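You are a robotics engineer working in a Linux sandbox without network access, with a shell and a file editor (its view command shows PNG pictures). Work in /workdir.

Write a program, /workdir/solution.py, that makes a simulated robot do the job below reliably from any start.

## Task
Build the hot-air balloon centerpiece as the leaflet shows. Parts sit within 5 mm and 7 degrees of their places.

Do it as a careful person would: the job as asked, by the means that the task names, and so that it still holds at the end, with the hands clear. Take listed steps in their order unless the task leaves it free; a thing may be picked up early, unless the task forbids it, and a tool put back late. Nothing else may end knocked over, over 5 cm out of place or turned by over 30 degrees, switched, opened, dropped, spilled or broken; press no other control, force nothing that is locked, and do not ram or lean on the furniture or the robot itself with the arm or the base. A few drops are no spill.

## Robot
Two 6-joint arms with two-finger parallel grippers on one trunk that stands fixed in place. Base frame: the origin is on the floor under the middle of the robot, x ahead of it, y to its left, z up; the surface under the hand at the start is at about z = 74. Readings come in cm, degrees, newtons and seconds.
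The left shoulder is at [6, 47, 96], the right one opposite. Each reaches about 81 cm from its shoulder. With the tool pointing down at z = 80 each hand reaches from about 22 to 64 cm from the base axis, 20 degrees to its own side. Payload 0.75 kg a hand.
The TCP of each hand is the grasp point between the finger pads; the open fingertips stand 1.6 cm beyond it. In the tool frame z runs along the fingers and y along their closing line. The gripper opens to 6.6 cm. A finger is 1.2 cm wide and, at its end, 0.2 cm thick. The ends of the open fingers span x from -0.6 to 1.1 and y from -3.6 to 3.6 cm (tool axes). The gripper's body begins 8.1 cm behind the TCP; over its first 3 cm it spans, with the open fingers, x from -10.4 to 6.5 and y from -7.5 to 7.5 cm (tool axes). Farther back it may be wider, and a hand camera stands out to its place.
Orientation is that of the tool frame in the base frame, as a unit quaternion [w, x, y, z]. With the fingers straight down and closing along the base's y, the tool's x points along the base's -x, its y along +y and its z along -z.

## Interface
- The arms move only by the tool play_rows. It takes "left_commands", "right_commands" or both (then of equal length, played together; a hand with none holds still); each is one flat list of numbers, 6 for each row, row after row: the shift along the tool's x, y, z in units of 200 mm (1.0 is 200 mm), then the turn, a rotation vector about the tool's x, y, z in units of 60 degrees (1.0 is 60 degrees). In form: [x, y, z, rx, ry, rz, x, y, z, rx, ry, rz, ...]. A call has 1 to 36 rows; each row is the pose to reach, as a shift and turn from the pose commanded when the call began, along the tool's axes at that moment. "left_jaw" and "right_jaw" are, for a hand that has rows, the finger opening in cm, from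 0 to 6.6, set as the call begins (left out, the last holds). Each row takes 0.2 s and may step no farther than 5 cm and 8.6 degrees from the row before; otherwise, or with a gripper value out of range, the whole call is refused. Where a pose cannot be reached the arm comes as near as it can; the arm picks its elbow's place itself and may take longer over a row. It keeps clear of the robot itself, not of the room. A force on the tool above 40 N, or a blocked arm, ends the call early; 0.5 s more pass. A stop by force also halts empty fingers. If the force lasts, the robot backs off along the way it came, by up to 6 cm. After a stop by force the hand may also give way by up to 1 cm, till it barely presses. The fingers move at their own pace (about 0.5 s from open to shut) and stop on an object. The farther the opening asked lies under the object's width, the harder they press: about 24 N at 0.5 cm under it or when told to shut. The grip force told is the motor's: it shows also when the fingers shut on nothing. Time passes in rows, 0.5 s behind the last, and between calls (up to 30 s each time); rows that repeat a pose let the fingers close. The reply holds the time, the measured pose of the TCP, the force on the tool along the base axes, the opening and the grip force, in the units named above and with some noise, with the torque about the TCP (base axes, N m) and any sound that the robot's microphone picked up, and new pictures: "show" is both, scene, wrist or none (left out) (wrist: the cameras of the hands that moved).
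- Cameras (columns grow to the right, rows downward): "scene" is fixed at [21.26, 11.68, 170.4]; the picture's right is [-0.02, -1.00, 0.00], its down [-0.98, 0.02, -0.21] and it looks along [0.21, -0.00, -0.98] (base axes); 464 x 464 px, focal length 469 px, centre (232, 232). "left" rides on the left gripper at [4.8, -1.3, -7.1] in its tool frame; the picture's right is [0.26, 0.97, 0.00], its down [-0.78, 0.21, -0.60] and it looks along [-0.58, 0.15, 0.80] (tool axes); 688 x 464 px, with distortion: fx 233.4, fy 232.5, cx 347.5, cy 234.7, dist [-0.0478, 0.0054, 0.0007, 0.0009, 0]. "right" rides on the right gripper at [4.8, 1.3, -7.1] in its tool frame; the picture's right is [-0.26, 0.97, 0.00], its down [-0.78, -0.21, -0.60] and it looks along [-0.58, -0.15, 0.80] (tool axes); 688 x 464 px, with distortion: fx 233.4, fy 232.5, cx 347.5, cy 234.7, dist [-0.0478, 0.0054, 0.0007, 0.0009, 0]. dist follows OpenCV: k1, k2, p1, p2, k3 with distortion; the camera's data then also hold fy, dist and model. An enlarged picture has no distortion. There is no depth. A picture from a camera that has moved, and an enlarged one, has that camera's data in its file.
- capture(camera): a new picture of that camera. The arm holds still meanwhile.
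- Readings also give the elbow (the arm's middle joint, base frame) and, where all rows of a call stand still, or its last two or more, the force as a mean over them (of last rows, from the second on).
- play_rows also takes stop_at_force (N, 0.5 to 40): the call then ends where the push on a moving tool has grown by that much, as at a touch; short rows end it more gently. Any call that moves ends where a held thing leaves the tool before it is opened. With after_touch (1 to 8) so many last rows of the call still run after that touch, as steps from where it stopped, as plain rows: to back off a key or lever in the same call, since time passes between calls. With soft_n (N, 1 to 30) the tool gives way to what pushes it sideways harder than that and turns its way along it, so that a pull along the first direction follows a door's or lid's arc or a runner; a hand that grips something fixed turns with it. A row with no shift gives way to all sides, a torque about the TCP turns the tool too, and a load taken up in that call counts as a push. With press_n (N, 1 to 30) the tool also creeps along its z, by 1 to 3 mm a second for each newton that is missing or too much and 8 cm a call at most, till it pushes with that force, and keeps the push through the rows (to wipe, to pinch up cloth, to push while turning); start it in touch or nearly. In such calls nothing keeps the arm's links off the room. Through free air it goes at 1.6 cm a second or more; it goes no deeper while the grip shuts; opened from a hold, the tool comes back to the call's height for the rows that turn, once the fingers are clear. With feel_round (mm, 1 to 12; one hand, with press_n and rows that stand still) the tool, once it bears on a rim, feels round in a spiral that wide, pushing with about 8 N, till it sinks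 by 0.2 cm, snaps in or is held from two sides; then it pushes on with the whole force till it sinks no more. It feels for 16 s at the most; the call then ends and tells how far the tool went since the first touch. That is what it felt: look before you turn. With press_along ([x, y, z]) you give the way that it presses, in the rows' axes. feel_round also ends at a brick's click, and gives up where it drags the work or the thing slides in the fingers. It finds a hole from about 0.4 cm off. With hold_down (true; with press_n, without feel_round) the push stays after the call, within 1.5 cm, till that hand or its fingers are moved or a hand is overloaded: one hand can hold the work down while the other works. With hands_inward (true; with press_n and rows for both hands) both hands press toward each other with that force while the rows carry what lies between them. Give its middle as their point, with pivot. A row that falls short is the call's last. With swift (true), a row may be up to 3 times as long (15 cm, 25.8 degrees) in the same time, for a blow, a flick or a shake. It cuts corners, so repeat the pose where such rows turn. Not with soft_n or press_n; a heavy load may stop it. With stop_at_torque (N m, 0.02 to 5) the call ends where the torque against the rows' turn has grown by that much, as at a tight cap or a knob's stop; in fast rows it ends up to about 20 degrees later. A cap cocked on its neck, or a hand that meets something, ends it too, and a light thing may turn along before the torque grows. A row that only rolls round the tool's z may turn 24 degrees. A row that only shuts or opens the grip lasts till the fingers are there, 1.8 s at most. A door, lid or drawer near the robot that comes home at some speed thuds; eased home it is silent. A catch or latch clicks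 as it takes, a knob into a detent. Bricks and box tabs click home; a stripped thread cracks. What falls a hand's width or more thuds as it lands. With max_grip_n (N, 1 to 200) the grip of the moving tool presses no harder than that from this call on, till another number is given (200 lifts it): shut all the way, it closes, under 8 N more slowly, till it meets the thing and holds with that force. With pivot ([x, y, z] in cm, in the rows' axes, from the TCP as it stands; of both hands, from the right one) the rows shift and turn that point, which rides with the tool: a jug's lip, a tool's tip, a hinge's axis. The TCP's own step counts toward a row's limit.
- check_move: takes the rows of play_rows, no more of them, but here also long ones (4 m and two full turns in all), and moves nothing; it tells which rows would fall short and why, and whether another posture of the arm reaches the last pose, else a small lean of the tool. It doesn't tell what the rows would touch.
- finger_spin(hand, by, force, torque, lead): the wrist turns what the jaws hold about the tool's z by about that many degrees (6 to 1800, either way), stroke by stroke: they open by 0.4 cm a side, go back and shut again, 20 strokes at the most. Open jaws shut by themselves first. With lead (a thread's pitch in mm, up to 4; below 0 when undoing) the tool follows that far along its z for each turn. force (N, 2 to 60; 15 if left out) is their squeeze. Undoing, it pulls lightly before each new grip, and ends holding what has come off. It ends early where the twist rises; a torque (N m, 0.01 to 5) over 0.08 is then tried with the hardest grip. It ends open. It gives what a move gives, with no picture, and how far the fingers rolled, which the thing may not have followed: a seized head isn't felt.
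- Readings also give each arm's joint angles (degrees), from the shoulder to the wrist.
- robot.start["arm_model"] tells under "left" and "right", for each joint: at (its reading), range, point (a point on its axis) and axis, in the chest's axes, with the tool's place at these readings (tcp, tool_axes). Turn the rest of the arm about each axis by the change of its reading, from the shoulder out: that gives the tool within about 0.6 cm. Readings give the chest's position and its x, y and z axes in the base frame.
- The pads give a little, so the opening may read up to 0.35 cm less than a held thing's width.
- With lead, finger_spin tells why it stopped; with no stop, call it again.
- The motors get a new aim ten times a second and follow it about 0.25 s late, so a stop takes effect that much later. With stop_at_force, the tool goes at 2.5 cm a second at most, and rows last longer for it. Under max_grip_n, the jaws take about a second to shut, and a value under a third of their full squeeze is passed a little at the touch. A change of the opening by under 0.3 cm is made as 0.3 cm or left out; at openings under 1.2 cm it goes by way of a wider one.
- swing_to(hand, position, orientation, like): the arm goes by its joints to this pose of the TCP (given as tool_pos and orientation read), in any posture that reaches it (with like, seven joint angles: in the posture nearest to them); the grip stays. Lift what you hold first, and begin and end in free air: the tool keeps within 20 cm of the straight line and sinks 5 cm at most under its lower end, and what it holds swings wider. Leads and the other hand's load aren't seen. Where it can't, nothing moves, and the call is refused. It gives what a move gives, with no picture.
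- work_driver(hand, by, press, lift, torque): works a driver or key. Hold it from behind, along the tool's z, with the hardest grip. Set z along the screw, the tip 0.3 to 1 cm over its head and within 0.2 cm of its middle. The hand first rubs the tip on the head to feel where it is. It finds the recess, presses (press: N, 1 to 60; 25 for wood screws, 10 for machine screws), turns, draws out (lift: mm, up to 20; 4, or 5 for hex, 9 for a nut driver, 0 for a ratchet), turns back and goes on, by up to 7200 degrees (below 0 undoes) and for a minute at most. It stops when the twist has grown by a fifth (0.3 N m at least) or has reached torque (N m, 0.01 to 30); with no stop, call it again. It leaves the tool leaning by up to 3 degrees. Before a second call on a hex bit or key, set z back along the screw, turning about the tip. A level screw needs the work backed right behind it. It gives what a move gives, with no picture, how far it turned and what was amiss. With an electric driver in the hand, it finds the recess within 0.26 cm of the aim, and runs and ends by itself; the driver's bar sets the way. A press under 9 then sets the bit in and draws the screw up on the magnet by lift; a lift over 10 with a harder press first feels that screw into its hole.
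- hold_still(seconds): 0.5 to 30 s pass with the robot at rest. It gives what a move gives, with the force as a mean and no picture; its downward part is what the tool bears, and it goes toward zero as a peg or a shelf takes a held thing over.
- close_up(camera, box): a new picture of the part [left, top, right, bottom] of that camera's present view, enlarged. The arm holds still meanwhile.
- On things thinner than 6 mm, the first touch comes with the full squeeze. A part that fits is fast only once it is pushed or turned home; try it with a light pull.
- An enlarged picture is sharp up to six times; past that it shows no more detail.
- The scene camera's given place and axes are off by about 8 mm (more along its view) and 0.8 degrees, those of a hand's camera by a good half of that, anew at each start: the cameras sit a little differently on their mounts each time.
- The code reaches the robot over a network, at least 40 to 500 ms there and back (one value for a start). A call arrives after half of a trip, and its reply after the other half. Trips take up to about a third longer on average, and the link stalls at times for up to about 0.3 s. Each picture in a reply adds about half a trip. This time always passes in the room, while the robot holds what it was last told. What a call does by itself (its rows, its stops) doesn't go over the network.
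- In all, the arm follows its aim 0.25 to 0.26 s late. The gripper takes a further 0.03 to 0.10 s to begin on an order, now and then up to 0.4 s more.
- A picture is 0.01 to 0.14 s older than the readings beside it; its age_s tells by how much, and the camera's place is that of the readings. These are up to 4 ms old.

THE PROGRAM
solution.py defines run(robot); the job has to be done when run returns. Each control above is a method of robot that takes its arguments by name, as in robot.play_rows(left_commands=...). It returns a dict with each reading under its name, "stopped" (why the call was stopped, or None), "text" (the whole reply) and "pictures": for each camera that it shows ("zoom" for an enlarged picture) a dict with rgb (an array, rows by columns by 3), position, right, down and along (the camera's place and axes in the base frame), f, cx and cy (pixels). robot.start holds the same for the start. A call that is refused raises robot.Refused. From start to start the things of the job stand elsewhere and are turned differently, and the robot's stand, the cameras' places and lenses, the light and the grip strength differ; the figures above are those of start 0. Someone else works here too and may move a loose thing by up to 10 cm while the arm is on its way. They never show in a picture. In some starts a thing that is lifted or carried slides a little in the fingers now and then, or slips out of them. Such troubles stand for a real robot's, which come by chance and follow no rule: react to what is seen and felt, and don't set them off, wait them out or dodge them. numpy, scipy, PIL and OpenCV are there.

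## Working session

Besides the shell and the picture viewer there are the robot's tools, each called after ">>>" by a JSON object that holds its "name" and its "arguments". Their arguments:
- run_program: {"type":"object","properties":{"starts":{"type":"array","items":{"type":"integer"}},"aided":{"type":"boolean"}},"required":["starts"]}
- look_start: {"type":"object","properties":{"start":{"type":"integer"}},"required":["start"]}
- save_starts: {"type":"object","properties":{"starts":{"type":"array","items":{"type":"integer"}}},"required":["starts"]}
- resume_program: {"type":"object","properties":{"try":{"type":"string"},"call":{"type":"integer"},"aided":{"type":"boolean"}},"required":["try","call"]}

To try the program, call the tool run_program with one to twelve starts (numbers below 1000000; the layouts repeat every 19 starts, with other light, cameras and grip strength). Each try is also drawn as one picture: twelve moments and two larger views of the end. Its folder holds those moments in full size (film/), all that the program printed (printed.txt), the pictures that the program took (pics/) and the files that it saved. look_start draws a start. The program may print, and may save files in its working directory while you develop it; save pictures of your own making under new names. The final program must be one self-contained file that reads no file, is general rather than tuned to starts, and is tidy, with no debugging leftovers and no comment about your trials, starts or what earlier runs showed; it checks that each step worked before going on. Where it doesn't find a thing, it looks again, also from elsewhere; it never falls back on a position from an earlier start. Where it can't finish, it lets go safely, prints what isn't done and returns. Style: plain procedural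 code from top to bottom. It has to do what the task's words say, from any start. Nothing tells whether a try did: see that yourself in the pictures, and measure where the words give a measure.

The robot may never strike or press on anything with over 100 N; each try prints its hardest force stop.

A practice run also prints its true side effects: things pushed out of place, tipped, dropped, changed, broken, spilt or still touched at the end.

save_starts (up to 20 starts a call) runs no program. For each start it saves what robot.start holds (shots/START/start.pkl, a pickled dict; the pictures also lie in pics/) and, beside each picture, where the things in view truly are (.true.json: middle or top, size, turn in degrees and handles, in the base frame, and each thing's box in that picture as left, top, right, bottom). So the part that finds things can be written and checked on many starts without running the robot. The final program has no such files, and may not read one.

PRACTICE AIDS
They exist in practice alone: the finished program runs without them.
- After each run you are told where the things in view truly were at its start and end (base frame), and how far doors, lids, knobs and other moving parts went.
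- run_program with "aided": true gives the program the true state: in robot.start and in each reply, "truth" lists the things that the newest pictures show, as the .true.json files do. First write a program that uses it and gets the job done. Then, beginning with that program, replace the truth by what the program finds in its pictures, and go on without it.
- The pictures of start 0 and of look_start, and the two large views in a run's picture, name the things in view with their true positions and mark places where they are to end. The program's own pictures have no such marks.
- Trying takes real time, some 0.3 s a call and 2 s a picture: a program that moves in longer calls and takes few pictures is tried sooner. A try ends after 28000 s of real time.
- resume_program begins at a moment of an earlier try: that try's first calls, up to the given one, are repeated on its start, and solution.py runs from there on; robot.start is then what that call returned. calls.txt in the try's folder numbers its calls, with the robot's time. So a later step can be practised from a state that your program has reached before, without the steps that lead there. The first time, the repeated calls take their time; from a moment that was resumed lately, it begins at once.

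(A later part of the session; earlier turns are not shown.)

>>> {"name": "run_program", "arguments": {"starts": [40,41,42,44,45,46,47,49,52,55,56,57], "aided": true}}

```text
start 40: the program ran to its end; ended at 2409 s after 730 calls; force stops 0; side effects: none; picture: runs/030_start40/film.png
truly, at the start (base frame, cm): wooden balloon basket middle [32.9, 8.5, 76.0], turned 166.0 degrees; yellow mint cup middle [51.7, 30.6, 75.7], turned 6.0 degrees; wide blue straw middle [38.9, 26.6, 79.4], turned -90.0 degrees; wide blue straw middle [44.1, 26.6, 79.4], turned -90.0 degrees; wide blue straw middle [38.9, 21.4, 79.4], turned -90.0 degrees; wide blue straw middle [44.1, 21.4, 79.4], turned -90.0 degrees; white balloon collar middle [47.7, 0.2, 74.9], turned 138.0 degrees; striped paper balloon middle [48.0, -17.5, 81.3], turned -90.0 degrees; gold star topper middle [52.5, 19.8, 77.4], turned -90.0 degrees; small chalkboard middle [52.5, 13.2, 77.9], turned -90.0 degrees
truly, at the end (base frame, cm): wooden balloon basket middle [33.8, 1.2, 76.0], turned -32.0 degrees; yellow mint cup middle [34.7, 2.7, 77.9], turned 0.0 degrees; wide blue straw middle [33.9, 6.6, 79.8], turned -99.0 degrees; wide blue straw middle [38.6, 3.6, 79.8], turned -138.0 degrees; wide blue straw middle [30.9, 1.8, 79.8], turned -100.0 degrees; wide blue straw middle [35.6, -1.2, 79.8], turned -100.0 degrees; white balloon collar middle [34.8, 2.7, 84.6], turned -122.0 degrees; striped paper balloon middle [34.7, 2.8, 90.9], turned -93.0 degrees; gold star topper middle [34.7, 2.8, 98.7], turned 147.0 degrees; small chalkboard middle [28.1, -13.8, 74.2], turned 160.0 degrees
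board I cannot pick up the board
Not in place: board

start 41: the program ran to its end; ended at 1780 s after 602 calls; force stops 0; side effects: none; picture: runs/030_start41/film.png
truly, at the start (base frame, cm): wooden balloon basket middle [40.9, 12.9, 76.0], turned 53.0 degrees; yellow mint cup middle [35.3, 32.7, 75.7], turned 68.0 degrees; wide blue straw middle [43.9, 31.6, 79.4], turned -90.0 degrees; wide blue straw middle [49.1, 31.6, 79.4], turned -90.0 degrees; wide blue straw middle [43.9, 26.4, 79.4], turned -90.0 degrees; wide blue straw middle [49.1, 26.4, 79.4], turned -90.0 degrees; white balloon collar middle [40.0, -7.9, 74.9], turned -129.0 degrees; striped paper balloon middle [53.0, -12.5, 81.3], turned -90.0 degrees; gold star topper middle [57.5, 24.8, 77.4], turned -90.0 degrees; small chalkboard middle [57.5, 18.2, 77.9], turned -90.0 degrees; leaflet middle [75.7, 10.6, 87.3], turned -74.0 degrees
truly, at the end (base frame, cm): wooden balloon basket middle [32.2, 0.5, 76.0], turned -29.0 degrees; yellow mint cup middle [33.2, 2.1, 77.9], turned 26.0 degrees; wide blue straw middle [31.9, 5.9, 79.8], turned -123.0 degrees; wide blue straw middle [36.9, 3.3, 79.8], turned -123.0 degrees; wide blue straw middle [29.2, 1.0, 79.8], turned -143.0 degrees; wide blue straw middle [34.2, -1.7, 79.8], turned -146.0 degrees; white balloon collar middle [33.1, 2.1, 84.6], turned -29.0 degrees; striped paper balloon middle [33.1, 2.1, 90.9], turned -88.0 degrees; gold star topper middle [33.1, 2.1, 98.7], turned -28.0 degrees; small chalkboard middle [55.2, 6.2, 74.2], turned 134.0 degrees; white cart upright middle [53.0, -45.0, 81.7], turned -90.0 degrees; white scalloped rail middle [40.5, -49.5, 76.5], turned -90.0 degrees; white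 scalloped rail middle [46.5, -49.5, 76.5], turned -90.0 degrees; white cart upright middle [53.0, -54.0, 81.7], turned -90.0 degrees
board no hand can take the board to its place
Not in place: board

start 42: the program ran to its end; ended at 1606 s after 559 calls; force stops 0; side effects: none; picture: runs/030_start42/film.png
truly, at the start (base frame, cm): wooden balloon basket middle [35.7, 8.7, 76.0], turned 97.0 degrees; yellow mint cup middle [47.8, 0.3, 75.7], turned -152.0 degrees; wide blue straw middle [38.9, 26.6, 79.4], turned -90.0 degrees; wide blue straw middle [44.1, 26.6, 79.4], turned -90.0 degrees; wide blue straw middle [38.9, 21.4, 79.4], turned -90.0 degrees; wide blue straw middle [44.1, 21.4, 79.4], turned -90.0 degrees; white balloon collar middle [34.0, -27.5, 74.9], turned 76.0 degrees; striped paper balloon middle [48.0, -17.5, 81.3], turned -90.0 degrees; gold star topper middle [52.5, 19.8, 77.4], turned -90.0 degrees; small chalkboard middle [52.5, 13.2, 77.9], turned -90.0 degrees; leaflet middle [72.9, 3.0, 87.3], turned -93.0 degrees
truly, at the end (base frame, cm): wooden balloon basket middle [33.1, 1.7, 76.0], turned -31.0 degrees; yellow mint cup middle [34.1, 3.1, 77.9], turned -153.0 degrees; wide blue straw middle [33.1, 7.1, 79.8], turned -99.0 degrees; wide blue straw middle [37.9, 4.2, 79.8], turned -98.0 degrees; wide blue straw middle [30.2, 2.3, 79.8], turned -118.0 degrees; wide blue straw middle [35.0, -0.6, 79.8], turned -118.0 degrees; white balloon collar middle [34.1, 3.2, 84.6], turned -121.0 degrees; striped paper balloon middle [34.0, 3.3, 90.9], turned -91.0 degrees; gold star topper middle [34.0, 3.3, 98.7], turned 148.0 degrees; small chalkboard middle [30.7, -2.3, 77.7], turned -31.0 degrees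; pink cart wheel middle [29.5, -49.3, 79.1], turned -90.0 degrees
The centerpiece is built.

start 44: the program ran to its end; ended at 2032 s after 701 calls; force stops 0; side effects: none; picture: runs/030_start44/film.png
truly, at the start (base frame, cm): wooden balloon basket middle [39.3, 10.9, 76.0], turned 96.0 degrees; yellow mint cup middle [45.0, 22.2, 75.7], turned -169.0 degrees; wide blue straw middle [38.9, 36.6, 79.4], turned -90.0 degrees; wide blue straw middle [44.1, 36.6, 79.4], turned -90.0 degrees; wide blue straw middle [38.9, 31.4, 79.4], turned -90.0 degrees; wide blue straw middle [44.1, 31.4, 79.4], turned -90.0 degrees; white balloon collar middle [32.1, -6.6, 74.9], turned 143.0 degrees; striped paper balloon middle [48.0, -7.5, 81.3], turned -90.0 degrees; gold star topper middle [52.5, 29.8, 77.4], turned -90.0 degrees; small chalkboard middle [52.5, 23.2, 77.9], turned -90.0 degrees; leaflet middle [69.2, 15.5, 87.3], turned -104.0 degrees; pink cart wheel middle [29.5, -39.3, 79.1], turned -90.0 degrees; white cart upright middle [48.0, -40.0, 81.7], turned -90.0 degrees
truly, at the end (base frame, cm): wooden balloon basket middle [34.2, 5.6, 76.0], turned -15.0 degrees; yellow mint cup middle [34.6, 7.5, 77.9], turned 179.0 degrees; wide blue straw middle [32.7, 10.8, 79.8], turned -101.0 degrees; wide blue straw middle [38.1, 9.4, 79.8], turned -127.0 degrees; wide blue straw middle [31.2, 5.4, 79.8], turned -127.0 degrees; wide blue straw middle [36.6, 4.0, 79.8], turned -128.0 degrees; white balloon collar middle [34.7, 7.4, 84.6], turned 165.0 degrees; striped paper balloon middle [34.7, 7.3, 90.9], turned -75.0 degrees; gold star topper middle [34.7, 7.4, 98.7], turned 166.0 degrees; small chalkboard middle [33.0, 1.1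, 77.7], turned 165.0 degrees
The centerpiece is built.

start 45: the program ran to its end; ended at 2161 s after 730 calls; force stops 5, the hardest at 40 N; side effects: balloon board on the floor; picture: runs/030_start45/film.png
truly, at the start (base frame, cm): wooden balloon basket middle [47.2, 22.8, 76.0], turned 180.0 degrees; yellow mint cup middle [49.8, 5.6, 75.7], turned 157.0 degrees; wide blue straw middle [43.9, 36.6, 79.4], turned -90.0 degrees; wide blue straw middle [49.1, 36.6, 79.4], turned -90.0 degrees; wide blue straw middle [43.9, 31.4, 79.4], turned -90.0 degrees; wide blue straw middle [49.1, 31.4, 79.4], turned -90.0 degrees; white balloon collar middle [38.6, -6.3, 74.9], turned 114.0 degrees; striped paper balloon middle [53.0, -7.5, 81.3], turned -90.0 degrees; gold star topper middle [57.5, 29.8, 77.4], turned -90.0 degrees; small chalkboard middle [57.5, 23.2, 77.9], turned -90.0 degrees; pink cart wheel middle [34.5, -39.3, 79.1], turned -90.0 degrees
truly, at the end (base frame, cm): wooden balloon basket middle [38.7, -2.3, 76.0], turned -32.0 degrees; yellow mint cup middle [39.7, -0.7, 77.9], turned 153.0 degrees; wide blue straw middle [38.8, 3.1, 79.8], turned 141.0 degrees; wide blue straw middle [43.5, 0.1, 79.8], turned 174.0 degrees; wide blue straw middle [35.8, -1.6, 79.8], turned -129.0 degrees; wide blue straw middle [40.5, -4.6, 79.8], turned -125.0 degrees; white balloon collar middle [42.0, -10.8, 74.9], turned 131.0 degrees; striped paper balloon middle [53.0, -7.5, 81.3], turned -90.0 degrees; gold star topper middle [57.5, 29.8, 77.4], turned -90.0 degrees; pink cart wheel middle [34.5, -49.7, 79.1], turned -90.0 degrees; pink cart wheel middle [34.5, -39.3, 79.1], turned -90.0 degrees; white cart upright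 middle [53.0, -49.0, 81.7], turned -90.0 degrees; white scalloped rail middle [40.5, -44.5, 76.5], turned -90.0 degrees; white scalloped rail middle [46.5, -44.5, 76.5], turned -90.0 degrees; white cart upright middle [53.0, -40.0, 81.7], turned -90.0 degrees; cart handle middle [32.5, -68.0, 76.1], turned 0.0 degrees
board I cannot find the board
collar no hand can take the collar to its place
I have to stop: no hand can take the collar to its place
Not in place: board, collar, balloon, star

start 46: the program ran to its end; ended at 2215 s after 720 calls; force stops 0; side effects: none; picture: runs/030_start46/film.png
truly, at the start (base frame, cm): wooden balloon basket middle [46.5, 12.2, 76.0], turned 22.0 degrees; yellow mint cup middle [41.4, -1.4, 75.7], turned -83.0 degrees; wide blue straw middle [43.9, 31.6, 79.4], turned -90.0 degrees; wide blue straw middle [49.1, 31.6, 79.4], turned -90.0 degrees; wide blue straw middle [43.9, 26.4, 79.4], turned -90.0 degrees; wide blue straw middle [49.1, 26.4, 79.4], turned -90.0 degrees; white balloon collar middle [38.0, -12.7, 74.9], turned -45.0 degrees; striped paper balloon middle [53.0, -12.5, 81.3], turned -90.0 degrees; gold star topper middle [57.5, 24.8, 77.4], turned -90.0 degrees; small chalkboard middle [57.5, 18.2, 77.9], turned -90.0 degrees
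truly, at the end (base frame, cm): wooden balloon basket middle [33.2, 0.4, 76.0], turned -29.0 degrees; yellow mint cup middle [34.1, 1.9, 77.9], turned -103.0 degrees; wide blue straw middle [33.1, 5.8, 79.8], turned 99.0 degrees; wide blue straw middle [38.0, 3.0, 79.8], turned -123.0 degrees; wide blue straw middle [30.3, 0.9, 79.8], turned -144.0 degrees; wide blue straw middle [35.2, -1.8, 79.8], turned -126.0 degrees; white balloon collar middle [34.1, 2.0, 84.6], turned -30.0 degrees; striped paper balloon middle [34.1, 2.0, 90.9], turned -90.0 degrees; gold star topper middle [37.8, 5.0, 75.3], turned -29.0 degrees; small chalkboard middle [41.1, 11.9, 74.2], turned 90.0 degrees; pink cart wheel middle [34.5, -54.7, 79.1], turned -90.0 degrees; pink cart wheel middle [34.5, -44.3, 79.1], turned -90.0 degrees; white scalloped rail middle [40.5, -49.5, 76.5], turned -90.0 degrees; white cart upright middle [53.0, -54.0, 81.7], turned -90.0 degrees; white cart upright middle [53.0, -45.0, 81.7], turned -90.0 degrees; white scalloped rail middle [46.5, -49.5, 76.5], turned -90.0 degrees
board I cannot pick up the board
star no hand can take the star to its place
I have to stop: no hand can take the star to its place
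Not in place: board, star

start 47: the program ran to its end; ended at 1609 s after 606 calls; force stops 0; side effects: none; picture: runs/030_start47/film.png
truly, at the start (base frame, cm): wooden balloon basket middle [37.5, 4.6, 76.0], turned -97.0 degrees; yellow mint cup middle [48.7, -6.9, 75.7], turned 138.0 degrees; wide blue straw middle [38.9, 26.6, 79.4], turned -90.0 degrees; wide blue straw middle [44.1, 26.6, 79.4], turned -90.0 degrees; wide blue straw middle [38.9, 21.4, 79.4], turned -90.0 degrees; wide blue straw middle [44.1, 21.4, 79.4], turned -90.0 degrees; white balloon collar middle [34.0, -19.9, 74.9], turned -80.0 degrees; striped paper balloon middle [48.0, -17.5, 81.3], turned -90.0 degrees; gold star topper middle [52.5, 19.8, 77.4], turned -90.0 degrees; small chalkboard middle [52.5, 13.2, 77.9], turned -90.0 degrees; leaflet middle [73.5, 12.0, 87.3], turned -93.0 degrees
truly, at the end (base frame, cm): wooden balloon basket middle [32.8, 1.1, 76.0], turned -30.0 degrees; yellow mint cup middle [33.8, 2.6, 77.9], turned -119.0 degrees; wide blue straw middle [32.7, 6.5, 79.8], turned -124.0 degrees; wide blue straw middle [37.5, 3.7, 79.8], turned -124.0 degrees; wide blue straw middle [29.9, 1.6, 79.8], turned -96.0 degrees; wide blue straw middle [34.7, -1.1, 79.8], turned -113.0 degrees; white balloon collar middle [33.7, 2.7, 84.6], turned -120.0 degrees; striped paper balloon middle [33.7, 2.6, 90.9], turned -90.0 degrees; gold star topper middle [33.7, 2.6, 98.7], turned -30.0 degrees; small chalkboard middle [60.9, 11.9, 74.2], turned -4.0 degrees; pink cart wheel middle [29.5, -49.3, 79.1], turned -90.0 degrees; pink cart wheel middle [29.5, -59.7, 79.1], turned -90.0 degrees; white cart upright middle [48.0, -50.0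, 81.7], turned -90.0 degrees; white cart upright middle [48.0, -59.0, 81.7], turned -90.0 degrees; white scalloped rail middle [35.5, -54.5, 76.5], turned -90.0 degrees; white scalloped rail middle [41.5, -54.5, 76.5], turned -90.0 degrees
board no hand can take the board to its place
Not in place: board

start 49: the program ran to its end; ended at 1654 s after 556 calls; force stops 0; side effects: none; picture: runs/030_start49/film.png
truly, at the start (base frame, cm): wooden balloon basket middle [49.0, -1.0, 76.0], turned 132.0 degrees; yellow mint cup middle [37.2, -9.0, 75.7], turned -101.0 degrees; wide blue straw middle [38.9, 26.6, 79.4], turned -90.0 degrees; wide blue straw middle [44.1, 26.6, 79.4], turned -90.0 degrees; wide blue straw middle [38.9, 21.4, 79.4], turned -90.0 degrees; wide blue straw middle [44.1, 21.4, 79.4], turned -90.0 degrees; white balloon collar middle [32.1, -18.8, 74.9], turned -134.0 degrees; striped paper balloon middle [48.0, -17.5, 81.3], turned -90.0 degrees; gold star topper middle [52.5, 19.8, 77.4], turned -90.0 degrees; small chalkboard middle [52.5, 13.2, 77.9], turned -90.0 degrees
truly, at the end (base frame, cm): wooden balloon basket middle [34.0, 0.6, 76.0], turned -30.0 degrees; yellow mint cup middle [34.8, 2.2, 77.9], turned -99.0 degrees; wide blue straw middle [33.8, 6.0, 79.8], turned -96.0 degrees; wide blue straw middle [38.7, 3.2, 79.8], turned -126.0 degrees; wide blue straw middle [31.1, 1.2, 79.8], turned -116.0 degrees; wide blue straw middle [35.9, -1.6, 79.8], turned -110.0 degrees; white balloon collar middle [34.9, 2.2, 84.6], turned 150.0 degrees; striped paper balloon middle [34.9, 2.2, 90.9], turned -91.0 degrees; gold star topper middle [34.9, 2.2, 98.7], turned 149.0 degrees; small chalkboard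 middle [31.6, -3.4, 77.7], turned -30.0 degrees
The centerpiece is built.

start 52: the program ran to its end; ended at 2411 s after 647 calls; force stops 0; side effects: none; picture: runs/030_start52/film.png
truly, at the start (base frame, cm): wooden balloon basket middle [32.9, 2.3, 76.0], turned -140.0 degrees; yellow mint cup middle [32.4, 16.2, 75.7], turned 165.0 degrees; wide blue straw middle [38.9, 26.6, 79.4], turned -90.0 degrees; wide blue straw middle [44.1, 26.6, 79.4], turned -90.0 degrees; wide blue straw middle [38.9, 21.4, 79.4], turned -90.0 degrees; wide blue straw middle [44.1, 21.4, 79.4], turned -90.0 degrees; white balloon collar middle [33.9, -20.9, 74.9], turned 95.0 degrees; striped paper balloon middle [48.0, -17.5, 81.3], turned -90.0 degrees; gold star topper middle [52.5, 19.8, 77.4], turned -90.0 degrees; small chalkboard middle [52.5, 13.2, 77.9], turned -90.0 degrees; leaflet middle [66.5, 2.4, 87.3], turned -84.0 degrees
truly, at the end (base frame, cm): wooden balloon basket middle [33.6, 0.9, 76.0], turned -28.0 degrees; yellow mint cup middle [34.3, 2.5, 77.9], turned 169.0 degrees; wide blue straw middle [33.3, 6.3, 79.8], turned -95.0 degrees; wide blue straw middle [38.2, 3.7, 79.8], turned -122.0 degrees; wide blue straw middle [30.6, 1.4, 79.8], turned -115.0 degrees; wide blue straw middle [35.7, -1.3, 79.8], turned -102.0 degrees; white balloon collar middle [36.5, -0.9, 78.7], turned 67.0 degrees; striped paper balloon middle [48.0, -17.5, 81.3], turned -90.0 degrees; gold star topper middle [52.5, 19.8, 77.4], turned -90.0 degrees; small chalkboard middle [46.3, -3.8, 74.2], turned 90.0 degrees; pink cart wheel middle [29.5, -49.3, 79.1], turned -90.0 degrees; pink cart wheel middle [29.5, -59.7, 79.1], turned -90.0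 degrees; white cart upright middle [48.0, -50.0, 81.7], turned -90.0 degrees; white cart upright middle [48.0, -59.0, 81.7], turned -90.0 degrees; white scalloped rail middle [35.5, -54.5, 76.5], turned -90.0 degrees; white scalloped rail middle [41.5, -54.5, 76.5], turned -90.0 degrees
board I cannot pick up the board
collar I cannot find the collar
I have to stop: I cannot find the collar
Not in place: board, collar, balloon, star

start 55: the program ran to its end; ended at 2550 s after 859 calls; force stops 0; side effects: none; picture: runs/030_start55/film.png
truly, at the start (base frame, cm): wooden balloon basket middle [50.3, 4.2, 76.0], turned -45.0 degrees; yellow mint cup middle [48.5, 16.0, 75.7], turned 67.0 degrees; wide blue straw middle [43.9, 31.6, 79.4], turned -90.0 degrees; wide blue straw middle [49.1, 31.6, 79.4], turned -90.0 degrees; wide blue straw middle [43.9, 26.4, 79.4], turned -90.0 degrees; wide blue straw middle [49.1, 26.4, 79.4], turned -90.0 degrees; white balloon collar middle [33.3, -0.5, 74.9], turned 16.0 degrees; striped paper balloon middle [53.0, -12.5, 81.3], turned -90.0 degrees; gold star topper middle [57.5, 24.8, 77.4], turned -90.0 degrees; small chalkboard middle [57.5, 18.2, 77.9], turned -90.0 degrees; leaflet middle [74.7, 13.8, 87.3], turned -77.0 degrees
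truly, at the end (base frame, cm): wooden balloon basket middle [33.8, 0.8, 76.0], turned -32.0 degrees; yellow mint cup middle [34.7, 2.4, 77.9], turned 46.0 degrees; wide blue straw middle [38.6, 3.2, 79.8], turned -23.0 degrees; wide blue straw middle [33.9, 6.2, 79.8], turned -53.0 degrees; wide blue straw middle [30.9, 1.4, 79.8], turned -118.0 degrees; wide blue straw middle [35.6, -1.5, 79.8], turned -146.0 degrees; white balloon collar middle [34.7, 2.3, 84.6], turned -32.0 degrees; striped paper balloon middle [34.7, 2.4, 90.9], turned -92.0 degrees; gold star topper middle [34.7, 2.4, 98.7], turned 148.0 degrees; small chalkboard middle [52.2, -4.8, 74.2], turned -132.0 degrees
board I cannot pick up the board
Not in place: board

start 56: the program ran to its end; ended at 2374 s after 641 calls; force stops 0; side effects: none; picture: runs/030_start56/film.png
truly, at the start (base frame, cm): wooden balloon basket middle [51.7, 3.4, 76.0], turned 111.0 degrees; yellow mint cup middle [44.7, 16.6, 75.7], turned -17.0 degrees; wide blue straw middle [43.9, 31.6, 79.4], turned -90.0 degrees; wide blue straw middle [49.1, 31.6, 79.4], turned -90.0 degrees; wide blue straw middle [43.9, 26.4, 79.4], turned -90.0 degrees; wide blue straw middle [49.1, 26.4, 79.4], turned -90.0 degrees; white balloon collar middle [34.8, -11.9, 74.9], turned 150.0 degrees; striped paper balloon middle [53.0, -12.5, 81.3], turned -90.0 degrees; gold star topper middle [57.5, 24.8, 77.4], turned -90.0 degrees; small chalkboard middle [57.5, 18.2, 77.9], turned -90.0 degrees; pink cart wheel middle [34.5, -44.3, 79.1], turned -90.0 degrees; leaflet middle [76.7, 12.5, 87.3], turned -79.0 degrees
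truly, at the end (base frame, cm): wooden balloon basket middle [32.4, 1.9, 76.0], turned -28.0 degrees; yellow mint cup middle [33.2, 3.6, 77.9], turned -43.0 degrees; wide blue straw middle [32.0, 7.3, 79.8], turned -142.0 degrees; wide blue straw middle [37.0, 4.7, 79.8], turned -141.0 degrees; wide blue straw middle [29.4, 2.3, 79.8], turned -113.0 degrees; wide blue straw middle [34.4, -0.3, 79.8], turned -123.0 degrees; white balloon collar middle [33.2, 3.5, 84.6], turned -117.0 degrees; striped paper balloon middle [33.3, 3.5, 90.9], turned -88.0 degrees; gold star topper middle [33.3, 3.5, 98.7], turned 152.0 degrees; small chalkboard middle [41.6, 4.0, 74.2], turned -121.0 degrees; pink cart wheel middle [34.5, -54.7, 79.1], turned -90.0 degrees; pink cart wheel middle [34.5, -44.3, 79.1], turned -90.0 degrees; white scalloped rail middle [40.5, -49.5, 76.5], turned -90.0 degrees; white cart upright middle [53.0, -54.0, 81.7], turned -90.0 degrees; white cart upright middle [53.0, -45.0, 81.7], turned -90.0 degrees; white scalloped rail middle [46.5, -49.5, 76.5], turned -90.0 degrees
board no hand can take the board to its place
board no hand can take the board to its place
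Not in place: board

start 57: the program ran to its end; ended at 1639 s after 580 calls; force stops 0; side effects: none; picture: runs/030_start57/film.png
truly, at the start (base frame, cm): wooden balloon basket middle [34.8, 10.7, 76.0], turned 6.0 degrees; yellow mint cup middle [33.8, 30.9, 75.7], turned 61.0 degrees; wide blue straw middle [43.9, 31.6, 79.4], turned -90.0 degrees; wide blue straw middle [49.1, 31.6, 79.4], turned -90.0 degrees; wide blue straw middle [43.9, 26.4, 79.4], turned -90.0 degrees; wide blue straw middle [49.1, 26.4, 79.4], turned -90.0 degrees; white balloon collar middle [48.8, 0.2, 74.9], turned 168.0 degrees; striped paper balloon middle [53.0, -12.5, 81.3], turned -90.0 degrees; gold star topper middle [57.5, 24.8, 77.4], turned -90.0 degrees; small chalkboard middle [57.5, 18.2, 77.9], turned -90.0 degrees
truly, at the end (base frame, cm): wooden balloon basket middle [32.7, -0.3, 76.0], turned -24.0 degrees; yellow mint cup middle [33.4, 1.4, 77.9], turned 23.0 degrees; wide blue straw middle [31.9, 5.1, 79.8], turned 69.0 degrees; wide blue straw middle [37.1, 2.8, 79.8], turned -137.0 degrees; wide blue straw middle [29.7, -0.1, 79.8], turned -137.0 degrees; wide blue straw middle [34.8, -2.3, 79.8], turned -136.0 degrees; white balloon collar middle [33.4, 1.4, 84.6], turned 157.0 degrees; striped paper balloon middle [33.5, 1.4, 90.9], turned -84.0 degrees; gold star topper middle [33.5, 1.3, 98.7], turned -24.0 degrees; small chalkboard middle [30.8, -4.6, 77.7], turned 157.0 degrees
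The centerpiece is built.
```

```bash
cd /workdir; python3 sm.py 030 1100 | sed -E 's/\[SOUND heard: thud\]@[0-9]+ //g; s/travelF@[0-9]+ insertF@[0-9]+ down@[0-9]+ locate@[0-9]+ //g; s/\[OK [a-z 0-9]+\]@[0-9]+ ?/ok /g; s/\| (cup|s[1-4]|collar|balloon): ok //g'
```

```text
030_start40 | prep: [PLAN collar star board]@0 down@56 locate@63 | board: [DROP board 0.65 <[36.69 1.66 80.72] y-48 t13>]@115 slide[-0.26, -0.79, 0.26, -9.29, -3.29, 9.75]@128 huntT@128 pickF@148 locate@148 huntT@156 down@168 pickF@192 locate@192 huntT@201 down@213 pickF@233 locate@233 huntT@241 pickF@254 locate@254 huntT@262 pickF@266 locate@267 huntT@279 pickF@295 locate@295 huntT@304 pickF@320 locate@320 huntT@329 pickF@344 locate@344 huntT@353 [STUCK I cannot pick up the board]@353 | collar: [DROP collar 0.53 <[44.09 0.4 86.09] y-130 t9>]@570 slide[-0.04, 0.29, -0.41, 2.9, 1.37, 7.0]@583 huntT@583 ok | star: [DROP star 0.31 <[48.06 13.26 86.62] y104 t12>]@675 huntT@688 ok 
030_start41 | prep: [PLAN basket board star]@0 down@55 [DROP basket 0.40 <[37.16 11.09 78.85] y28 t11>]@57 travelF@59 locate@62 huntT@70 down@84 locate@90 | board: [DROP board 0.14 <[56.66 14.3 79.33] y-86 t16>]@141 slide[-0.5, -0.19, -0.08, 1.94, -2.79, 3.68]@154 huntF@154 huntT@160 pickF@179 locate@179 huntT@187 pickF@202 locate@202 huntT@210 pickF@225 locate@225 huntT@233 pickF@248 locate@248 huntT@256 [STUCK no hand can take the board to its place]@258 | s4: travelF@422 travelF@422 ok | collar: enterF@473 ok | star: [DROP star 0.68 <[38.32 4.44 99.15] y138 t9>]@549 slide[0.07, -0.04, -0.21, -11.66, -9.71, 0.85]@562 huntT@562 ok 
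030_start42 | prep: [PLAN board collar star]@0 down@57 locate@63 | board: [DROP board 0.68 <[42.58 4.51 84.43] y-52 t21>]@113 huntT@126 enterF@156 ok | s2: travelF@264 ok | s4: travelF@349 travelF@349 ok | collar: [DROP collar 0.25 <[ 33.17 -17.65 85.25] y114 t4>]@389 slide[-0.05, -0.05, 0.96, -0.08, -0.18, -2.49]@402 huntT@402 ok | star: [DROP star 0.28 <[51.34 18.47 95.22] y-87 t9>]@488 slide[-0.02, 0.21, -0.29, -4.52, -3.22, -2.08]@501 huntT@501 down@511 travelF@511 travelF@511 travelF@511 ok 
030_start44 | prep: [PLAN board collar star]@0 down@56 [DROP collar 0.28 <[31.93 -8.07 78.83] y-128 t11>]@58 travelF@60 locate@63 huntT@71 down@86 locate@92 | board: [DROP board 0.62 <[40.63 6.05 81.91] y-48 t17>]@143 slide[-0.19, -0.07, 0.09, -0.03, -0.23, 4.53]@156 huntT@156 down@169 [STOPPED stopped in row 3 (left hand): the held thing left]@192 pickF@195 locate@195 huntF@204 huntT@210 down@221 pickF@239 [STOPPED stopped in row 2 (left hand): the held thing left]@254 pickF@257 locate@257 travelF@257 travelF@257 travelF@258 travelF@258 travelF@258 travelF@258 aimF@258 travelF@258 travelF@258 travelF@258 travelF@258 aimF@258 travelF@258 travelF@258 travelF@258 travelF@258 aimF@258 huntF@258 travelF@258 travelF@258 travelF@258 travelF@258 aimF@258 travelF@258 travelF@258 travelF@258 travelF@258 aimF@258 travelF@258 travelF@258 travelF@258 travelF@258 aimF@258 huntF@258 travelF@258 travelF@258 travelF@258 travelF@258 aimF@258 travelF@258 travelF@258 huntT@262 down@274 ok | cup: locate@320 huntF@332 huntF@338 FIND [cup]@338 ok | s1: [
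030_start45 | prep: [PLAN star board collar]@0 down@58 locate@65 | board: [DROP board 0.84 <[34.09 2.4 82.94] y-33 t13>]@115 huntT@128 pickF@135 locate@136 pickF@154 locate@154 huntT@162 pickF@175 locate@175 huntT@183 enterF@212 enterF@225 enterF@240 [STOPPED stopped in row 3 (left hand): the force on the to]@254 enterF@256 enterF@269 [STOPPED stopped in row 4 (left hand): the force on the to]@278 enterF@280 [STOPPED stopped in row 36 (left hand): the force on the t]@298 enterF@300 [STOPPED stopped in row 36 (left hand): the force on the t]@315 enterF@317 [STOPPED stopped in row 35 (left hand): the force on the t]@338 enterF@340 enterF@357 enterF@376 enterF@395 insertF@396 down@396 locate@401 huntF@415 huntF@421 huntF@427 FIND [board]@427 [STUCK I cannot find the board]@470 | cup: locate@473 huntT@485 ok | s4: enterF@663 enterF@680 enterF@696 ok | collar: [STUCK no hand can take the collar to its place]@730
030_start46 | prep: [PLAN straw 4 board star]@0 down@54 locate@60 | board: [DROP board 0.45 <[49.48 13.2 86.1 ] y-72 t18>]@114 slide[-0.04, -0.16, -0.15, 4.4, 0.95, 5.72]@127 huntT@127 [STOPPED stopped in row 4 (left hand): the held thing left]@142 pickF@145 locate@145 huntT@153 pickF@167 locate@167 huntT@176 pickF@189 locate@189 huntT@197 down@209 pickF@229 locate@229 huntT@237 pickF@252 locate@252 huntT@260 pickF@277 locate@277 huntT@286 pickF@298 locate@298 huntT@306 [STOPPED stopped in row 1 (left hand): the held thing left]@317 pickF@320 locate@320 huntT@329 down@342 [STUCK I cannot pick up the board]@349 | s1: lowerF@412 ok | s4: [DROP straw 4 0.76 <[36.87 10.83 80.51] y136 t13>]@544 huntT@557 ok | star: [DROP star 0.63 <[40.8 4.55 97.89] y136 t2>]@699 huntF@712 huntT@7
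030_start47 | prep: [PLAN basket star board]@0 down@59 [DROP basket 0.81 <[35.1 3.29 79.24] y-37 t9>]@61 travelF@63 locate@66 huntT@74 down@90 locate@96 | board: [DROP board 0.16 <[52. 14.38 84.23] y-90 t12>]@148 slide[0.16, -0.44, -0.5, 1.41, 14.55, -3.02]@161 huntT@161 [STUCK no hand can take the board to its place]@166 | s1: enterF@236 enterF@250 ok | s4: enterF@406 ok | collar: pickF@436 locate@437 huntT@449 ok | star: [DROP star 0.14 <[51.14 17.86 81.56] y93 t5>]@545 slide[-0.04, 0.5, 0.44, -4.17, -3.71, 0.5]@558 huntT@558 ok 
030_start49 | prep: [PLAN star collar board]@0 down@52 locate@59 down@75 locate@81 | board: [DROP board 0.33 <[52.7 12.94 93.74] y-90 t3>]@135 huntF@148 huntT@154 ok | collar: [DROP collar 0.74 <[36.03 -0.26 88.11] y133 t3>]@401 huntT@415 ok | star: [DROP star 0.33 <[48.39 12.35 86.58] y105 t8>]@499 slide[-0.25, -0.32, -0.53, 1.03, -3.61, 1.6]@512 huntT@512 ok 
030_start52 | prep: [PLAN star collar board]@0 down@56 locate@62 | board: [DROP board 0.61 <[38.81 2.57 80.65] y-49 t19>]@114 huntT@127 [STOPPED stopped in row 1 (left hand): the held thing left]@142 pickF@145 locate@145 huntF@153 huntT@160 down@170 down@190 locate@198 huntT@212 down@225 pickF@248 locate@248 huntT@256 pickF@271 locate@271 huntT@280 down@291 pickF@316 locate@316 huntT@325 pickF@341 locate@341 huntT@350 down@363 [STUCK I cannot pick up the board]@370 | s3: travelF@498 ok | collar: [DROP collar 0.72 <[36.68 -0.36 88.45] y68 t4>]@580 slide[-0.28, -0.2, -0.34, -2.26, -9.58, -0.28]@593 huntF@593 huntF@600 FIND [collar]@600 [STUCK I cannot find the collar]@647
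030_start55 | prep: [PLAN star board straw 4]@0 down@56 locate@62 down@80 locate@86 | board: [DROP board 0.16 <[55.22 16. 79.62] y-84 t4>]@138 slide[0.04, 0.03, -0.07, -0.61, -0.82, -7.11]@151 huntT@151 down@166 pickF@186 locate@186 huntT@194 pickF@211 locate@211 huntT@219 pickF@233 locate@233 huntT@241 pickF@255 locate@255 huntT@263 pickF@278 locate@278 huntT@286 pickF@301 locate@301 huntT@309 pickF@324 locate@324 huntT@332 pickF@347 locate@347 huntT@355 pickF@368 locate@368 huntT@376 [STUCK I cannot pick up the board]@376 | s3: pickF@507 locate@508 locate@512 pickF@522 locate@523 pickF@531 locate@532 pickF@540 locate@541 pickF@549 locate@550 pickF@558 locate@559 pickF@567 locate@568 enterF@602 ok | s4: pickF@631 locate@632 locate@636 huntT@652 [DROP straw 4 0.25 <[47.61 27.98 80.24] y-24 t5>]@668 huntT@681 ok | star: [DROP star 0.18 <[54.61 20.45 82.46] y98 t5>]@8
030_start56 | prep: [PLAN collar star board]@0 down@55 locate@61 | board: [DROP board 0.43 <[54.67 14.09 88.62] y-82 t5>]@111 slide[0.21, 0.08, 0.19, -6.49, -4.9, 9.55]@124 huntF@124 huntT@130 [STUCK no hand can take the board to its place]@135 | collar: [DROP collar 0.46 <[36.26 -4.92 86.86] y-120 t8>]@344 slide[-0.26, 0.24, -0.14, -0.12, 9.02, 4.55]@357 huntT@357 slide[0.32, -0.01, -0.21, -0.52, -1.69, -1.69]@374 ok | star: [DROP star 0.49 <[46.52 10.03 91.84] y120 t2>]@440 huntT@453 ok travelF@495 travelF@495 inspectF@501 locate@501 huntF@513 huntT@519 | board: down@530 travelF@530 locate@536 huntF@548 huntT@554 down@564 travelF@564 locate@570 huntT@582 down@592 travelF@592 locate@598 huntT@610 down@620 locate@627 huntT@639 [STUCK no hand can take the board
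030_start57 | prep: [PLAN straw 4 board star]@0 down@53 locate@59 | board: [DROP board 0.81 <[33.53 -0.98 81.97] y-34 t7>]@111 huntT@124 pickF@142 locate@142 huntT@150 pickF@166 locate@166 huntT@174 ok | s4: [DROP straw 4 0.61 <[38.34 14.6 80.5 ] y-43 t18>]@380 slide[0.07, -0.06, 0.04, -2.02, 9.62, 2.76]@393 huntT@393 ok | star: [DROP star 0.69 <[37.33 3.27 98.93] y147 t5>]@529 huntT@542 ok 
```

```bash
cd /workdir; for s in 40 41 46 52 55 57; do echo "== $s"; grep -E "plan_carry board|set_jaw (left|right) 0 20|along|approach|DROP|STOPPED|> join cup|> set_down" runs/030_start$s/log.txt | sed -n '/DROP board/,/join cup/p' | sed -E 's/ +/ /g; s/\[ /[/g; s/np.float64//g' | awk '{ $2=""; print }' | grep -v "approach.*True" | cut -c1-190 | head -24; done
```

```text
== 40
115  !! DROP board 0.65 <[36.69 1.66 80.72] y-48 t13>
117  = set_jaw left 0 20 -> None at [33.05 -1.96 87.06] F [0.2, 0.1, -0.8] gap 0.0
117  > set_down left
133  = plan_carry board ('left', '<[0. 1.64 5.83] y90 t118>', 4.9, '<[36.66 2.01 78.23] y-48 t90>', '<[31.58 -3.29 74.5 ] y-30 t0>') [0.4s]
144  along <[32.54 -1.96 79.39] y43 t152> miss [-0.09 -0.02 0.54 0.01 0. -0.3 ] at [32.45 -1.98 79.94] F [-3.5, 9.2, 0.9] gap 6.6
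145  = set_jaw left 0 20 -> None at [32.36 -2.16 79.77] F [-2.4, 8.1, 0.3] gap 0.0
158  = plan_carry board None [0.7s]
158  = plan_carry board ('right', '<[0. 1.7 5. ] y90 t90>', 4.9, '<[37.95 2.83 78.2 ] y-43 t90>', '<[36.26 -16.26 74.2 ] y-135 t90>') [1.3s]
166  along <[34.57 -0.81 79.27] y-82 t180> miss [0.07 -0.11 0.31 -0.13 -0.09 -0.07] at [34.64 -0.92 79.58] F [-3.9, -5.8, 0.0] gap 6.6
167  = set_jaw right 0 20 -> None at [34.68 -0.89 79.59] F [-2.2, -3.0, -0.4] gap 4.92
168  along <[34.68 -0.89 83.59] y-65 t180> miss [0.08 -0.11 -0.46 -0.38 0.13 0.04] at [34.76 -1. 83.13] F [1.2, 2.6, -1.8] gap 4.92
168  > set_down right <[36.26 -16.26 74.2 ] y-135 t90>
171  along <[32.7 -12.69 75.28] y-2 t178> miss [0.01 0.03 0.36 0.31 -0.01 -0.28] at [32.71 -12.66 75.64] F [-0.1, 0.4, -0.3] gap 4.92
177  = plan_carry board ('left', '<[0. 1.5 6.16] y90 t130>', 4.9, '<[36.24 -16.42 74.2 ] y-135 t90>', '<[31.58 -3.29 74.5 ] y-30 t0>') [0.3s]
188  along <[32.04 -12.38 75.47] y-46 t139> miss [0.01 -0.21 0.53 -0.43 -0.33 -0.21] at [32.05 -12.59 75.99] F [-0.8, -1.1, 3.7] gap 6.6
189  = set_jaw left 0 20 -> None at [32.45 -12.35 75.97] F [0.3, 2.2, 3.6] gap 0.0
203  = plan_carry board None [0.4s]
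203  = plan_carry board ('right', '<[0. 1.7 0.75] y-90 t90>', 2.2, '<[34.05 -19.56 74.21] y160 t90>', '<[34. -15.2 74.2] y180 t90>') [1.0s]
211  along <[34.21 -18.68 75.25] y-116 t180> miss [0.08 -0.04 0.3 -0.08 -0.03 -0.14] at [34.28 -18.72 75.55] F [-2.9, -2.9, 1.6] gap 3.8
212  = set_jaw right 0 20 -> None at [34.41 -18.59 75.55] F [-0.7, 0.6, 1.3] gap 2.56
213  along <[34.41 -18.59 79.55] y95 t180> miss [0.08 0.02 -0.05 -0.4 0.16 -0.04] at [34.49 -18.57 79.5 ] F [1.2, 0.0, -1.3] gap 2.12
213  > set_down right <[34. -15.2 74.2] y180 t90>
216  along <[33.88 -14.27 75.45] y-121 t179> miss [0.09 -0. 0.19 -0.09 -0.1 0.42] at [33.97 -14.27 75.64] F [-0.9, -1.8, 2.7] gap 2.12
222  = plan_carry board ('left', '<[0. 1.36 6.36] y-90 t118>', 4.9, '<[33.89 -14.99 74.2 ] y179 t90>', '<[31.58 -3.29 74.5 ] y-30 t0>') [0.3s]
== 41
141  !! DROP board 0.14 <[56.66 14.3 79.33] y-86 t16>
143  = set_jaw left 0 20 -> None at [52.4 11.08 85.98] F [-4.2, 2.7, -0.4] gap 0.0
143  > set_down left
165  = plan_carry board ('left', '<[0. 1.5 6.16] y90 t130>', 4.9, '<[56.02 9.18 74.53] y-172 t77>', '<[29.98 -3.48 74.5 ] y-29 t0>') [0.2s]
176  = set_jaw left 0 20 -> None at [53.58 14.34 77.23] F [-0.5, 0.5, -0.8] gap 0.0
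189  = plan_carry board ('left', '<[0. 1.64 5.83] y90 t118>', 4.9, '<[53.96 7.81 74.27] y165 t90>', '<[29.98 -3.48 74.5 ] y-29 t0>') [0.3s]
198  along <[55.74 13.44 75.43] y-104 t152> miss [0.15 -0.13 0.61 -0.33 -0.38 -0.16] at [55.89 13.3 76.04] F [-7.4, 3.8, 1.3] gap 6.6
199  = set_jaw left 0 20 -> None at [55.47 13.21 76.06] F [-2.9, 2.2, 6.9] gap 0.0
212  = plan_carry board ('left', '<[0. 1.64 5.83] y90 t118>', 4.9, '<[54.5 6.48 74.25] y171 t90>', '<[29.98 -3.48 74.5 ] y-29 t0>') [0.2s]
221  along <[55.6 12.3 75.43] y-98 t152> miss [-0.05 -0.06 0.47 -0.25 0.06 -0.12] at [55.55 12.24 75.9 ] F [-6.8, 3.8, 5.4] gap 6.6
222  = set_jaw left 0 20 -> None at [55.68 12.19 75.91] F [4.7, -1.4, 5.8] gap 0.0
235  = plan_carry board ('left', '<[0. 1.5 6.16] y90 t130>', 4.9, '<[55.75 4.64 74.28] y-177 t90>', '<[29.98 -3.48 74.5 ] y-29 t0>') [0.2s]
244  along <[55.73 10.79 75.43] y-85 t140> miss [0.07 -0.13 0.48 -0.42 -0.15 0.26] at [55.8 10.66 75.91] F [-5.6, 4.7, 3.5] gap 6.6
245  = set_jaw left 0 20 -> None at [55.96 10.6 75.92] F [0.9, 0.4, 2.0] gap 0.0
258  = plan_carry board None [0.1s]
258  = plan_carry board None [0.1s]
258  = plan_carry board None [0.1s]
258  = plan_carry board None [0.1s]
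258  = plan_carry board None [0.1s]
258  > join cup basket <[0. 0. 2.2] y0 t0> 1.80
== 46
114  !! DROP board 0.45 <[49.48 13.2 86.1 ] y-72 t18>
116  = set_jaw left 0 20 -> None at [47.35 6.81 91.15] F [4.6, -5.1, 1.2] gap 0.0
116  > set_down left
132  = plan_carry board None [0.2s]
132  = plan_carry board ('left', '<[0. 1.67 0. ] y-90 t65>', 2.2, '<[52.53 12.64 75.19] y105 t91>', '<[36.8 12. 74.2] y90 t90>') [0.2s]
141  = set_jaw left 0 20 -> None at [52.58 11.95 76.84] F [-0.2, -1.0, 0.1] gap 2.11
142  !! STOPPED stopped in row 4 (left hand): the held thing left the tool; the commanded pose is now the measured one
142  along <[52.58 11.95 80.84] y74 t150> miss [-0.04 0.05 -2.86 0.1 0.12 0.28] at [52.54 12. 77.98] F [-0.4, 0.2, -1.2] gap 0.0 stopped in row 4 (left hand): the held thing left the tool; t
155  = plan_carry board None [0.2s]
155  = plan_carry board ('left', '<[0. 1.41 -0.54] y90 t65>', 2.2, '<[52.45 12.66 75.18] y106 t91>', '<[41.74 7.74 74.2 ] y135 t90>') [0.4s]
164  = set_jaw left 0 20 -> None at [52.05 12.07 76.79] F [-1.5, 1.4, 0.0] gap 0.0
178  = plan_carry board None [0.1s]
178  = plan_carry board ('left', '<[0. 1.7 1.8] y-90 t70>', 4.9, '<[52.45 12.64 75.19] y106 t91>', '<[36.8 12. 74.2] y90 t90>') [0.3s]
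186  = set_jaw left 0 20 -> None at [54.22 11.85 76.91] F [0.8, 0.1, 0.1] gap 0.0
199  = plan_carry board None [0.2s]
199  = plan_carry board ('left', '<[0. 1.49 1.24] y90 t70>', 4.9, '<[52.49 12.84 75.27] y102 t92>', '<[37.74 9.74 74.2 ] y135 t90>') [0.4s]
208  = set_jaw left 0 20 -> None at [53.64 12.19 76.41] F [0.4, -0.8, -0.4] gap 4.88
209  along <[53.64 12.19 80.41] y-93 t154> miss [-0.02 0.02 -0.29 -0.08 0.13 -0.24] at [53.62 12.21 80.12] F [5.4, -5.2, -1.2] gap 4.88
209  > set_down left <[37.74 9.74 74.2 ] y135 t90>
212  along <[38.55 10.69 75.36] y-138 t166> miss [0.19 -0.03 0.27 -0.18 -0.56 0.03] at [38.74 10.66 75.63] F [-0.4, 0.5, 1.6] gap 4.88
218  = plan_carry board ('left', '<[0. 1.64 5.83] y90 t118>', 4.9, '<[37.79 9.81 74.19] y134 t90>', '<[31.22 -3.23 74.5 ] y-30 t0>') [0.4s]
225  along <[41.86 14.14 75.37] y-132 t152> miss [0.18 -0.1 0.46 0.01 -0.13 0.21] at [42.04 14.05 75.83] F [0.7, 0.7, 6.7] gap 6.6
226  = set_jaw left 0 20 -> None at [42.1 14.17 75.79] F [1.9, 0.7, 4.8] gap 0.0
239  = plan_carry board ('left', '<[0. 1.64 5.83] y90 t118>', 4.9, '<[37.31 8.93 74.23] y138 t90>', '<[31.22 -3.23 74.5 ] y-30 t0>') [0.4s]
== 52
114  !! DROP board 0.61 <[38.81 2.57 80.65] y-49 t19>
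116  = set_jaw left 0 20 -> None at [33.71 -1.55 86.83] F [0.1, -1.1, -1.2] gap 0.0
116  > set_down left
132  = plan_carry board ('left', '<[0. 1.5 6.16] y90 t130>', 4.9, '<[39.62 0.22 78.22] y-87 t90>', '<[31.17 -3.57 74.5 ] y-30 t0>') [0.6s]
141  along <[33.54 -0.13 79.4 ] y1 t140> miss [0.01 -0.04 0.14 -0.02 0.04 0.21] at [33.55 -0.17 79.54] F [0.6, -0.6, -0.1] gap 6.59
142  !! STOPPED stopped in row 1 (left hand): the held thing left the tool; the commanded pose is now the measured one
142  = set_jaw left 0 20 -> None at [33.72 -0.23 79.91] F [-0.7, 2.5, 1.2] gap 0.0
162  = plan_carry board None [0.2s]
162  = plan_carry board None [0.2s]
162  = plan_carry board None [0.2s]
162  = plan_carry board None [0.3s]
162  = plan_carry board ('left', '<[0. 1.67 0. ] y-90 t65>', 2.2, '<[43.03 0.92 74.24] y-28 t90>', '<[43.68 1.24 74.2 ] y62 t90>') [0.3s]
168  along <[42.77 0.82 75.43] y-118 t155> miss [0.28 -0.07 0.48 -0.37 -0.36 0.09] at [43.06 0.75 75.92] F [3.5, -1.7, 2.9] gap 3.81
169  = set_jaw left 0 20 -> None at [42.94 0.76 75.92] F [0.5, 0.5, 0.8] gap 2.07
170  along <[42.94 0.76 79.92] y-116 t155> miss [-0.07 0.11 -0.5 0.27 0.04 0.09] at [42.88 0.87 79.42] F [7.1, -5.8, -2.0] gap 2.07
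170  > set_down left <[43.68 1.24 74.2 ] y62 t90>
173  along <[43.68 1.11 75.62] y-27 t153> miss [0. 0.02 0.3 -0.06 0.2 0.07] at [43.68 1.13 75.92] F [-3.4, 4.3, 0.9] gap 2.07
179  = plan_carry board None [0.2s]
179  = plan_carry board None [0.2s]
179  = plan_carry board None [0.1s]
179  = plan_carry board ('left', '<[0. 1.7 5. ] y-90 t70>', 4.9, '<[43.56 1.25 74.26] y62 t90>', '<[45.46 -0.22 74.14] y17 t45>') [0.4s]
188  along <[48.02 -1.09 75.47] y-30 t160> miss [0.23 -0.17 0.5 -0.58 -0.56 0.16] at [48.25 -1.26 75.97] F [-1.0, 1.4, 0.3] gap 6.59
189  = set_jaw left 0 20 -> None at [48.31 -1.14 76. ] F [-4.9, 7.4, 1.2] gap 4.88
190  along <[48.31 -1.14 80. ] y-29 t159> miss [0.05 -0.02 -0.31 -0.03 -0.02 0.17] at [48.36 -1.16 79.68] F [5.6, -6.6, -1.0] gap 4.88
== 55
138  !! DROP board 0.16 <[55.22 16. 79.62] y-84 t4>
140  = set_jaw left 0 20 -> None at [52.04 12.34 84.82] F [1.9, -0.9, -0.3] gap 0.0
140  > set_down left
156  = plan_carry board None [0.2s]
156  = plan_carry board ('left', '<[0. 1.7 2.4] y-90 t90>', 4.9, '<[54.82 35.91 74.11] y-16 t90>', '<[48. 2.8 74.2] y180 t90>') [0.2s]
164  along <[53.96 33.9 75.22] y-10 t179> miss [0.15 -0.19 0.41 -0.13 -0.49 0.08] at [54.11 33.7 75.63] F [-0.9, -0.7, 5.4] gap 6.59
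165  = set_jaw left 0 20 -> None at [54.12 33.74 75.61] F [-0.3, -1.5, 2.5] gap 4.89
166  along <[54.12 33.74 79.61] y23 t179> miss [-0.07 0.11 -0.13 0.2 -0.14 -0.09] at [54.05 33.85 79.49] F [4.1, -0.4, -1.0] gap 4.89
166  > set_down left <[48. 2.8 74.2] y180 t90>
170  along <[48.15 4.84 75.47] y147 t179> miss [0.33 0.08 0.17 0.2 -0.33 0.13] at [48.49 4.92 75.65] F [1.8, -1.5, 6.1] gap 4.89
176  = plan_carry board ('left', '<[0. 1.64 5.83] y90 t118>', 4.9, '<[48.79 2.91 74.25] y180 t90>', '<[31.38 -3.53 74.5 ] y-30 t0>') [0.3s]
182  along <[48.57 9.06 75.37] y-88 t152> miss [0.27 -0.21 0.51 -0.26 -0.51 0.11] at [48.84 8.85 75.88] F [1.6, -0.7, 2.6] gap 6.59
183  = set_jaw left 0 20 -> None at [48.71 8.79 75.9 ] F [2.0, -0.7, 1.2] gap 0.0
196  = plan_carry board ('left', '<[0. 1.64 5.83] y90 t118>', 4.9, '<[49.21 1.97 74.23] y176 t90>', '<[31.38 -3.53 74.5 ] y-30 t0>') [0.2s]
207  along <[49.52 7.89 75.41] y-93 t152> miss [0.22 -0.22 0.46 -0.34 -0.19 0.09] at [49.74 7.68 75.87] F [0.7, 1.3, 5.6] gap 6.59
208  = set_jaw left 0 20 -> None at [49.8 7.69 75.92] F [1.9, -1.3, 3.1] gap 0.0
221  = plan_carry board ('left', '<[0. 1.36 6.36] y-90 t118>', 4.9, '<[49.57 0.76 74.23] y178 t90>', '<[31.38 -3.53 74.5 ] y-30 t0>') [0.2s]
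229  along <[49.84 7.26 75.12] y87 t152> miss [-0.04 -0.16 0.42 -0.34 -0.09 -0.17] at [49.81 7.09 75.54] F [-5.3, 3.4, 4.0] gap 6.58
230  = set_jaw left 0 20 -> None at [50.04 7.02 75.58] F [1.2, -0.6, 1.2] gap 0.0
243  = plan_carry board ('left', '<[0. 1.36 6.36] y-90 t118>', 4.9, '<[49.76 -0.44 74.22] y178 t90>', '<[31.38 -3.53 74.5 ] y-30 t0>') [0.3s]
251  along <[50.06 6. 75.15] y89 t152> miss [0.01 -0.16 0.39 -0.17 -0.02 -0.07] at [50.07 5.84 75.54] F [-4.1, 3.1, 4.0] gap 6.59
252  = set_jaw left 0 20 -> None at [50.11 5.85 75.57] F [-2.4, 1.7, 0.7] gap 0.0
265  = plan_carry board ('left', '<[0. 1.64 5.83] y90 t118>', 4.9, '<[50.07 -1.77 74.26] y179 t90>', '<[31.38 -3.53 74.5 ] y-30 t0>') [0.3s]
274  along <[50.13 4.24 75.4 ] y-90 t152> miss [0.14 -0.19 0.49 -0.3 -0.1 0.02] at [50.27 4.05 75.89] F [-0.2, -0.5, 2.9] gap 6.59
== 57
111  !! DROP board 0.81 <[33.53 -0.98 81.97] y-34 t7>
113  = set_jaw left 0 20 -> None at [31.02 -2.02 86.61] F [-0.5, -0.3, -0.5] gap 0.0
113  > set_down left
129  = plan_carry board ('left', '<[0. 1.5 6.16] y90 t130>', 4.9, '<[33.98 -0.71 78.21] y143 t90>', '<[31.17 -3.68 74.5 ] y-30 t0>') [0.6s]
138  along <[37.77 4.23 79.36] y-126 t140> miss [-0.04 -0.24 0.57 -0.39 0.04 -0.21] at [37.74 3.99 79.92] F [-1.2, 2.3, 4.7] gap 6.6
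139  = set_jaw left 0 20 -> None at [37.9 4.06 79.92] F [0.9, -0.2, 3.3] gap 0.0
152  = plan_carry board ('left', '<[0. 1.11 6.62] y-90 t130>', 4.9, '<[33.67 -1.85 78.19] y143 t90>', '<[31.17 -3.68 74.5 ] y-30 t0>') [0.4s]
162  along <[37.81 3.45 79. ] y56 t140> miss [0.06 -0.15 0.52 -0.33 0.17 0.25] at [37.87 3.29 79.51] F [4.1, -1.2, 5.5] gap 6.6
163  = set_jaw left 0 20 -> None at [37.83 3.15 79.5 ] F [3.2, -1.3, 4.2] gap 0.0
176  = plan_carry board ('left', '<[0. 1.64 5.83] y90 t118>', 4.9, '<[32.48 -2.32 78.18] y141 t90>', '<[31.17 -3.68 74.5 ] y-30 t0>') [0.5s]
183  along <[36.27 2.2 79.39] y-127 t152> miss [-0.13 -0.13 0.27 -0.28 -0.11 0.15] at [36.13 2.06 79.65] F [-3.0, 1.3, 1.2] gap 6.57
184  = set_jaw left 0 20 -> None at [36.18 2.06 79.63] F [0.8, -2.4, -0.7] gap 4.88
185  along <[36.18 2.06 83.63] y-125 t152> miss [-0.05 0.1 -0.13 0.11 0.05 -0.06] at [36.13 2.16 83.49] F [2.0, -2.0, -1.7] gap 4.88
200  along <[31.14 -2.43 80.84] y65 t118> miss [-0.14 -0.1 0.1 0.04 0.07 -0.01] at [31. -2.52 80.94] F [-2.3, 1.7, 0.5] gap 4.88
203  along <[31.2 -2.43 80.39] y65 t116> miss [-0.06 -0.07 0.13 -0.15 0.42 0.09] at [31.14 -2.49 80.53] F [-0.4, -0.8, -0.6] gap 4.88
210  > join cup basket <[0. 0. 2.2] y0 t0> 1.80
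```

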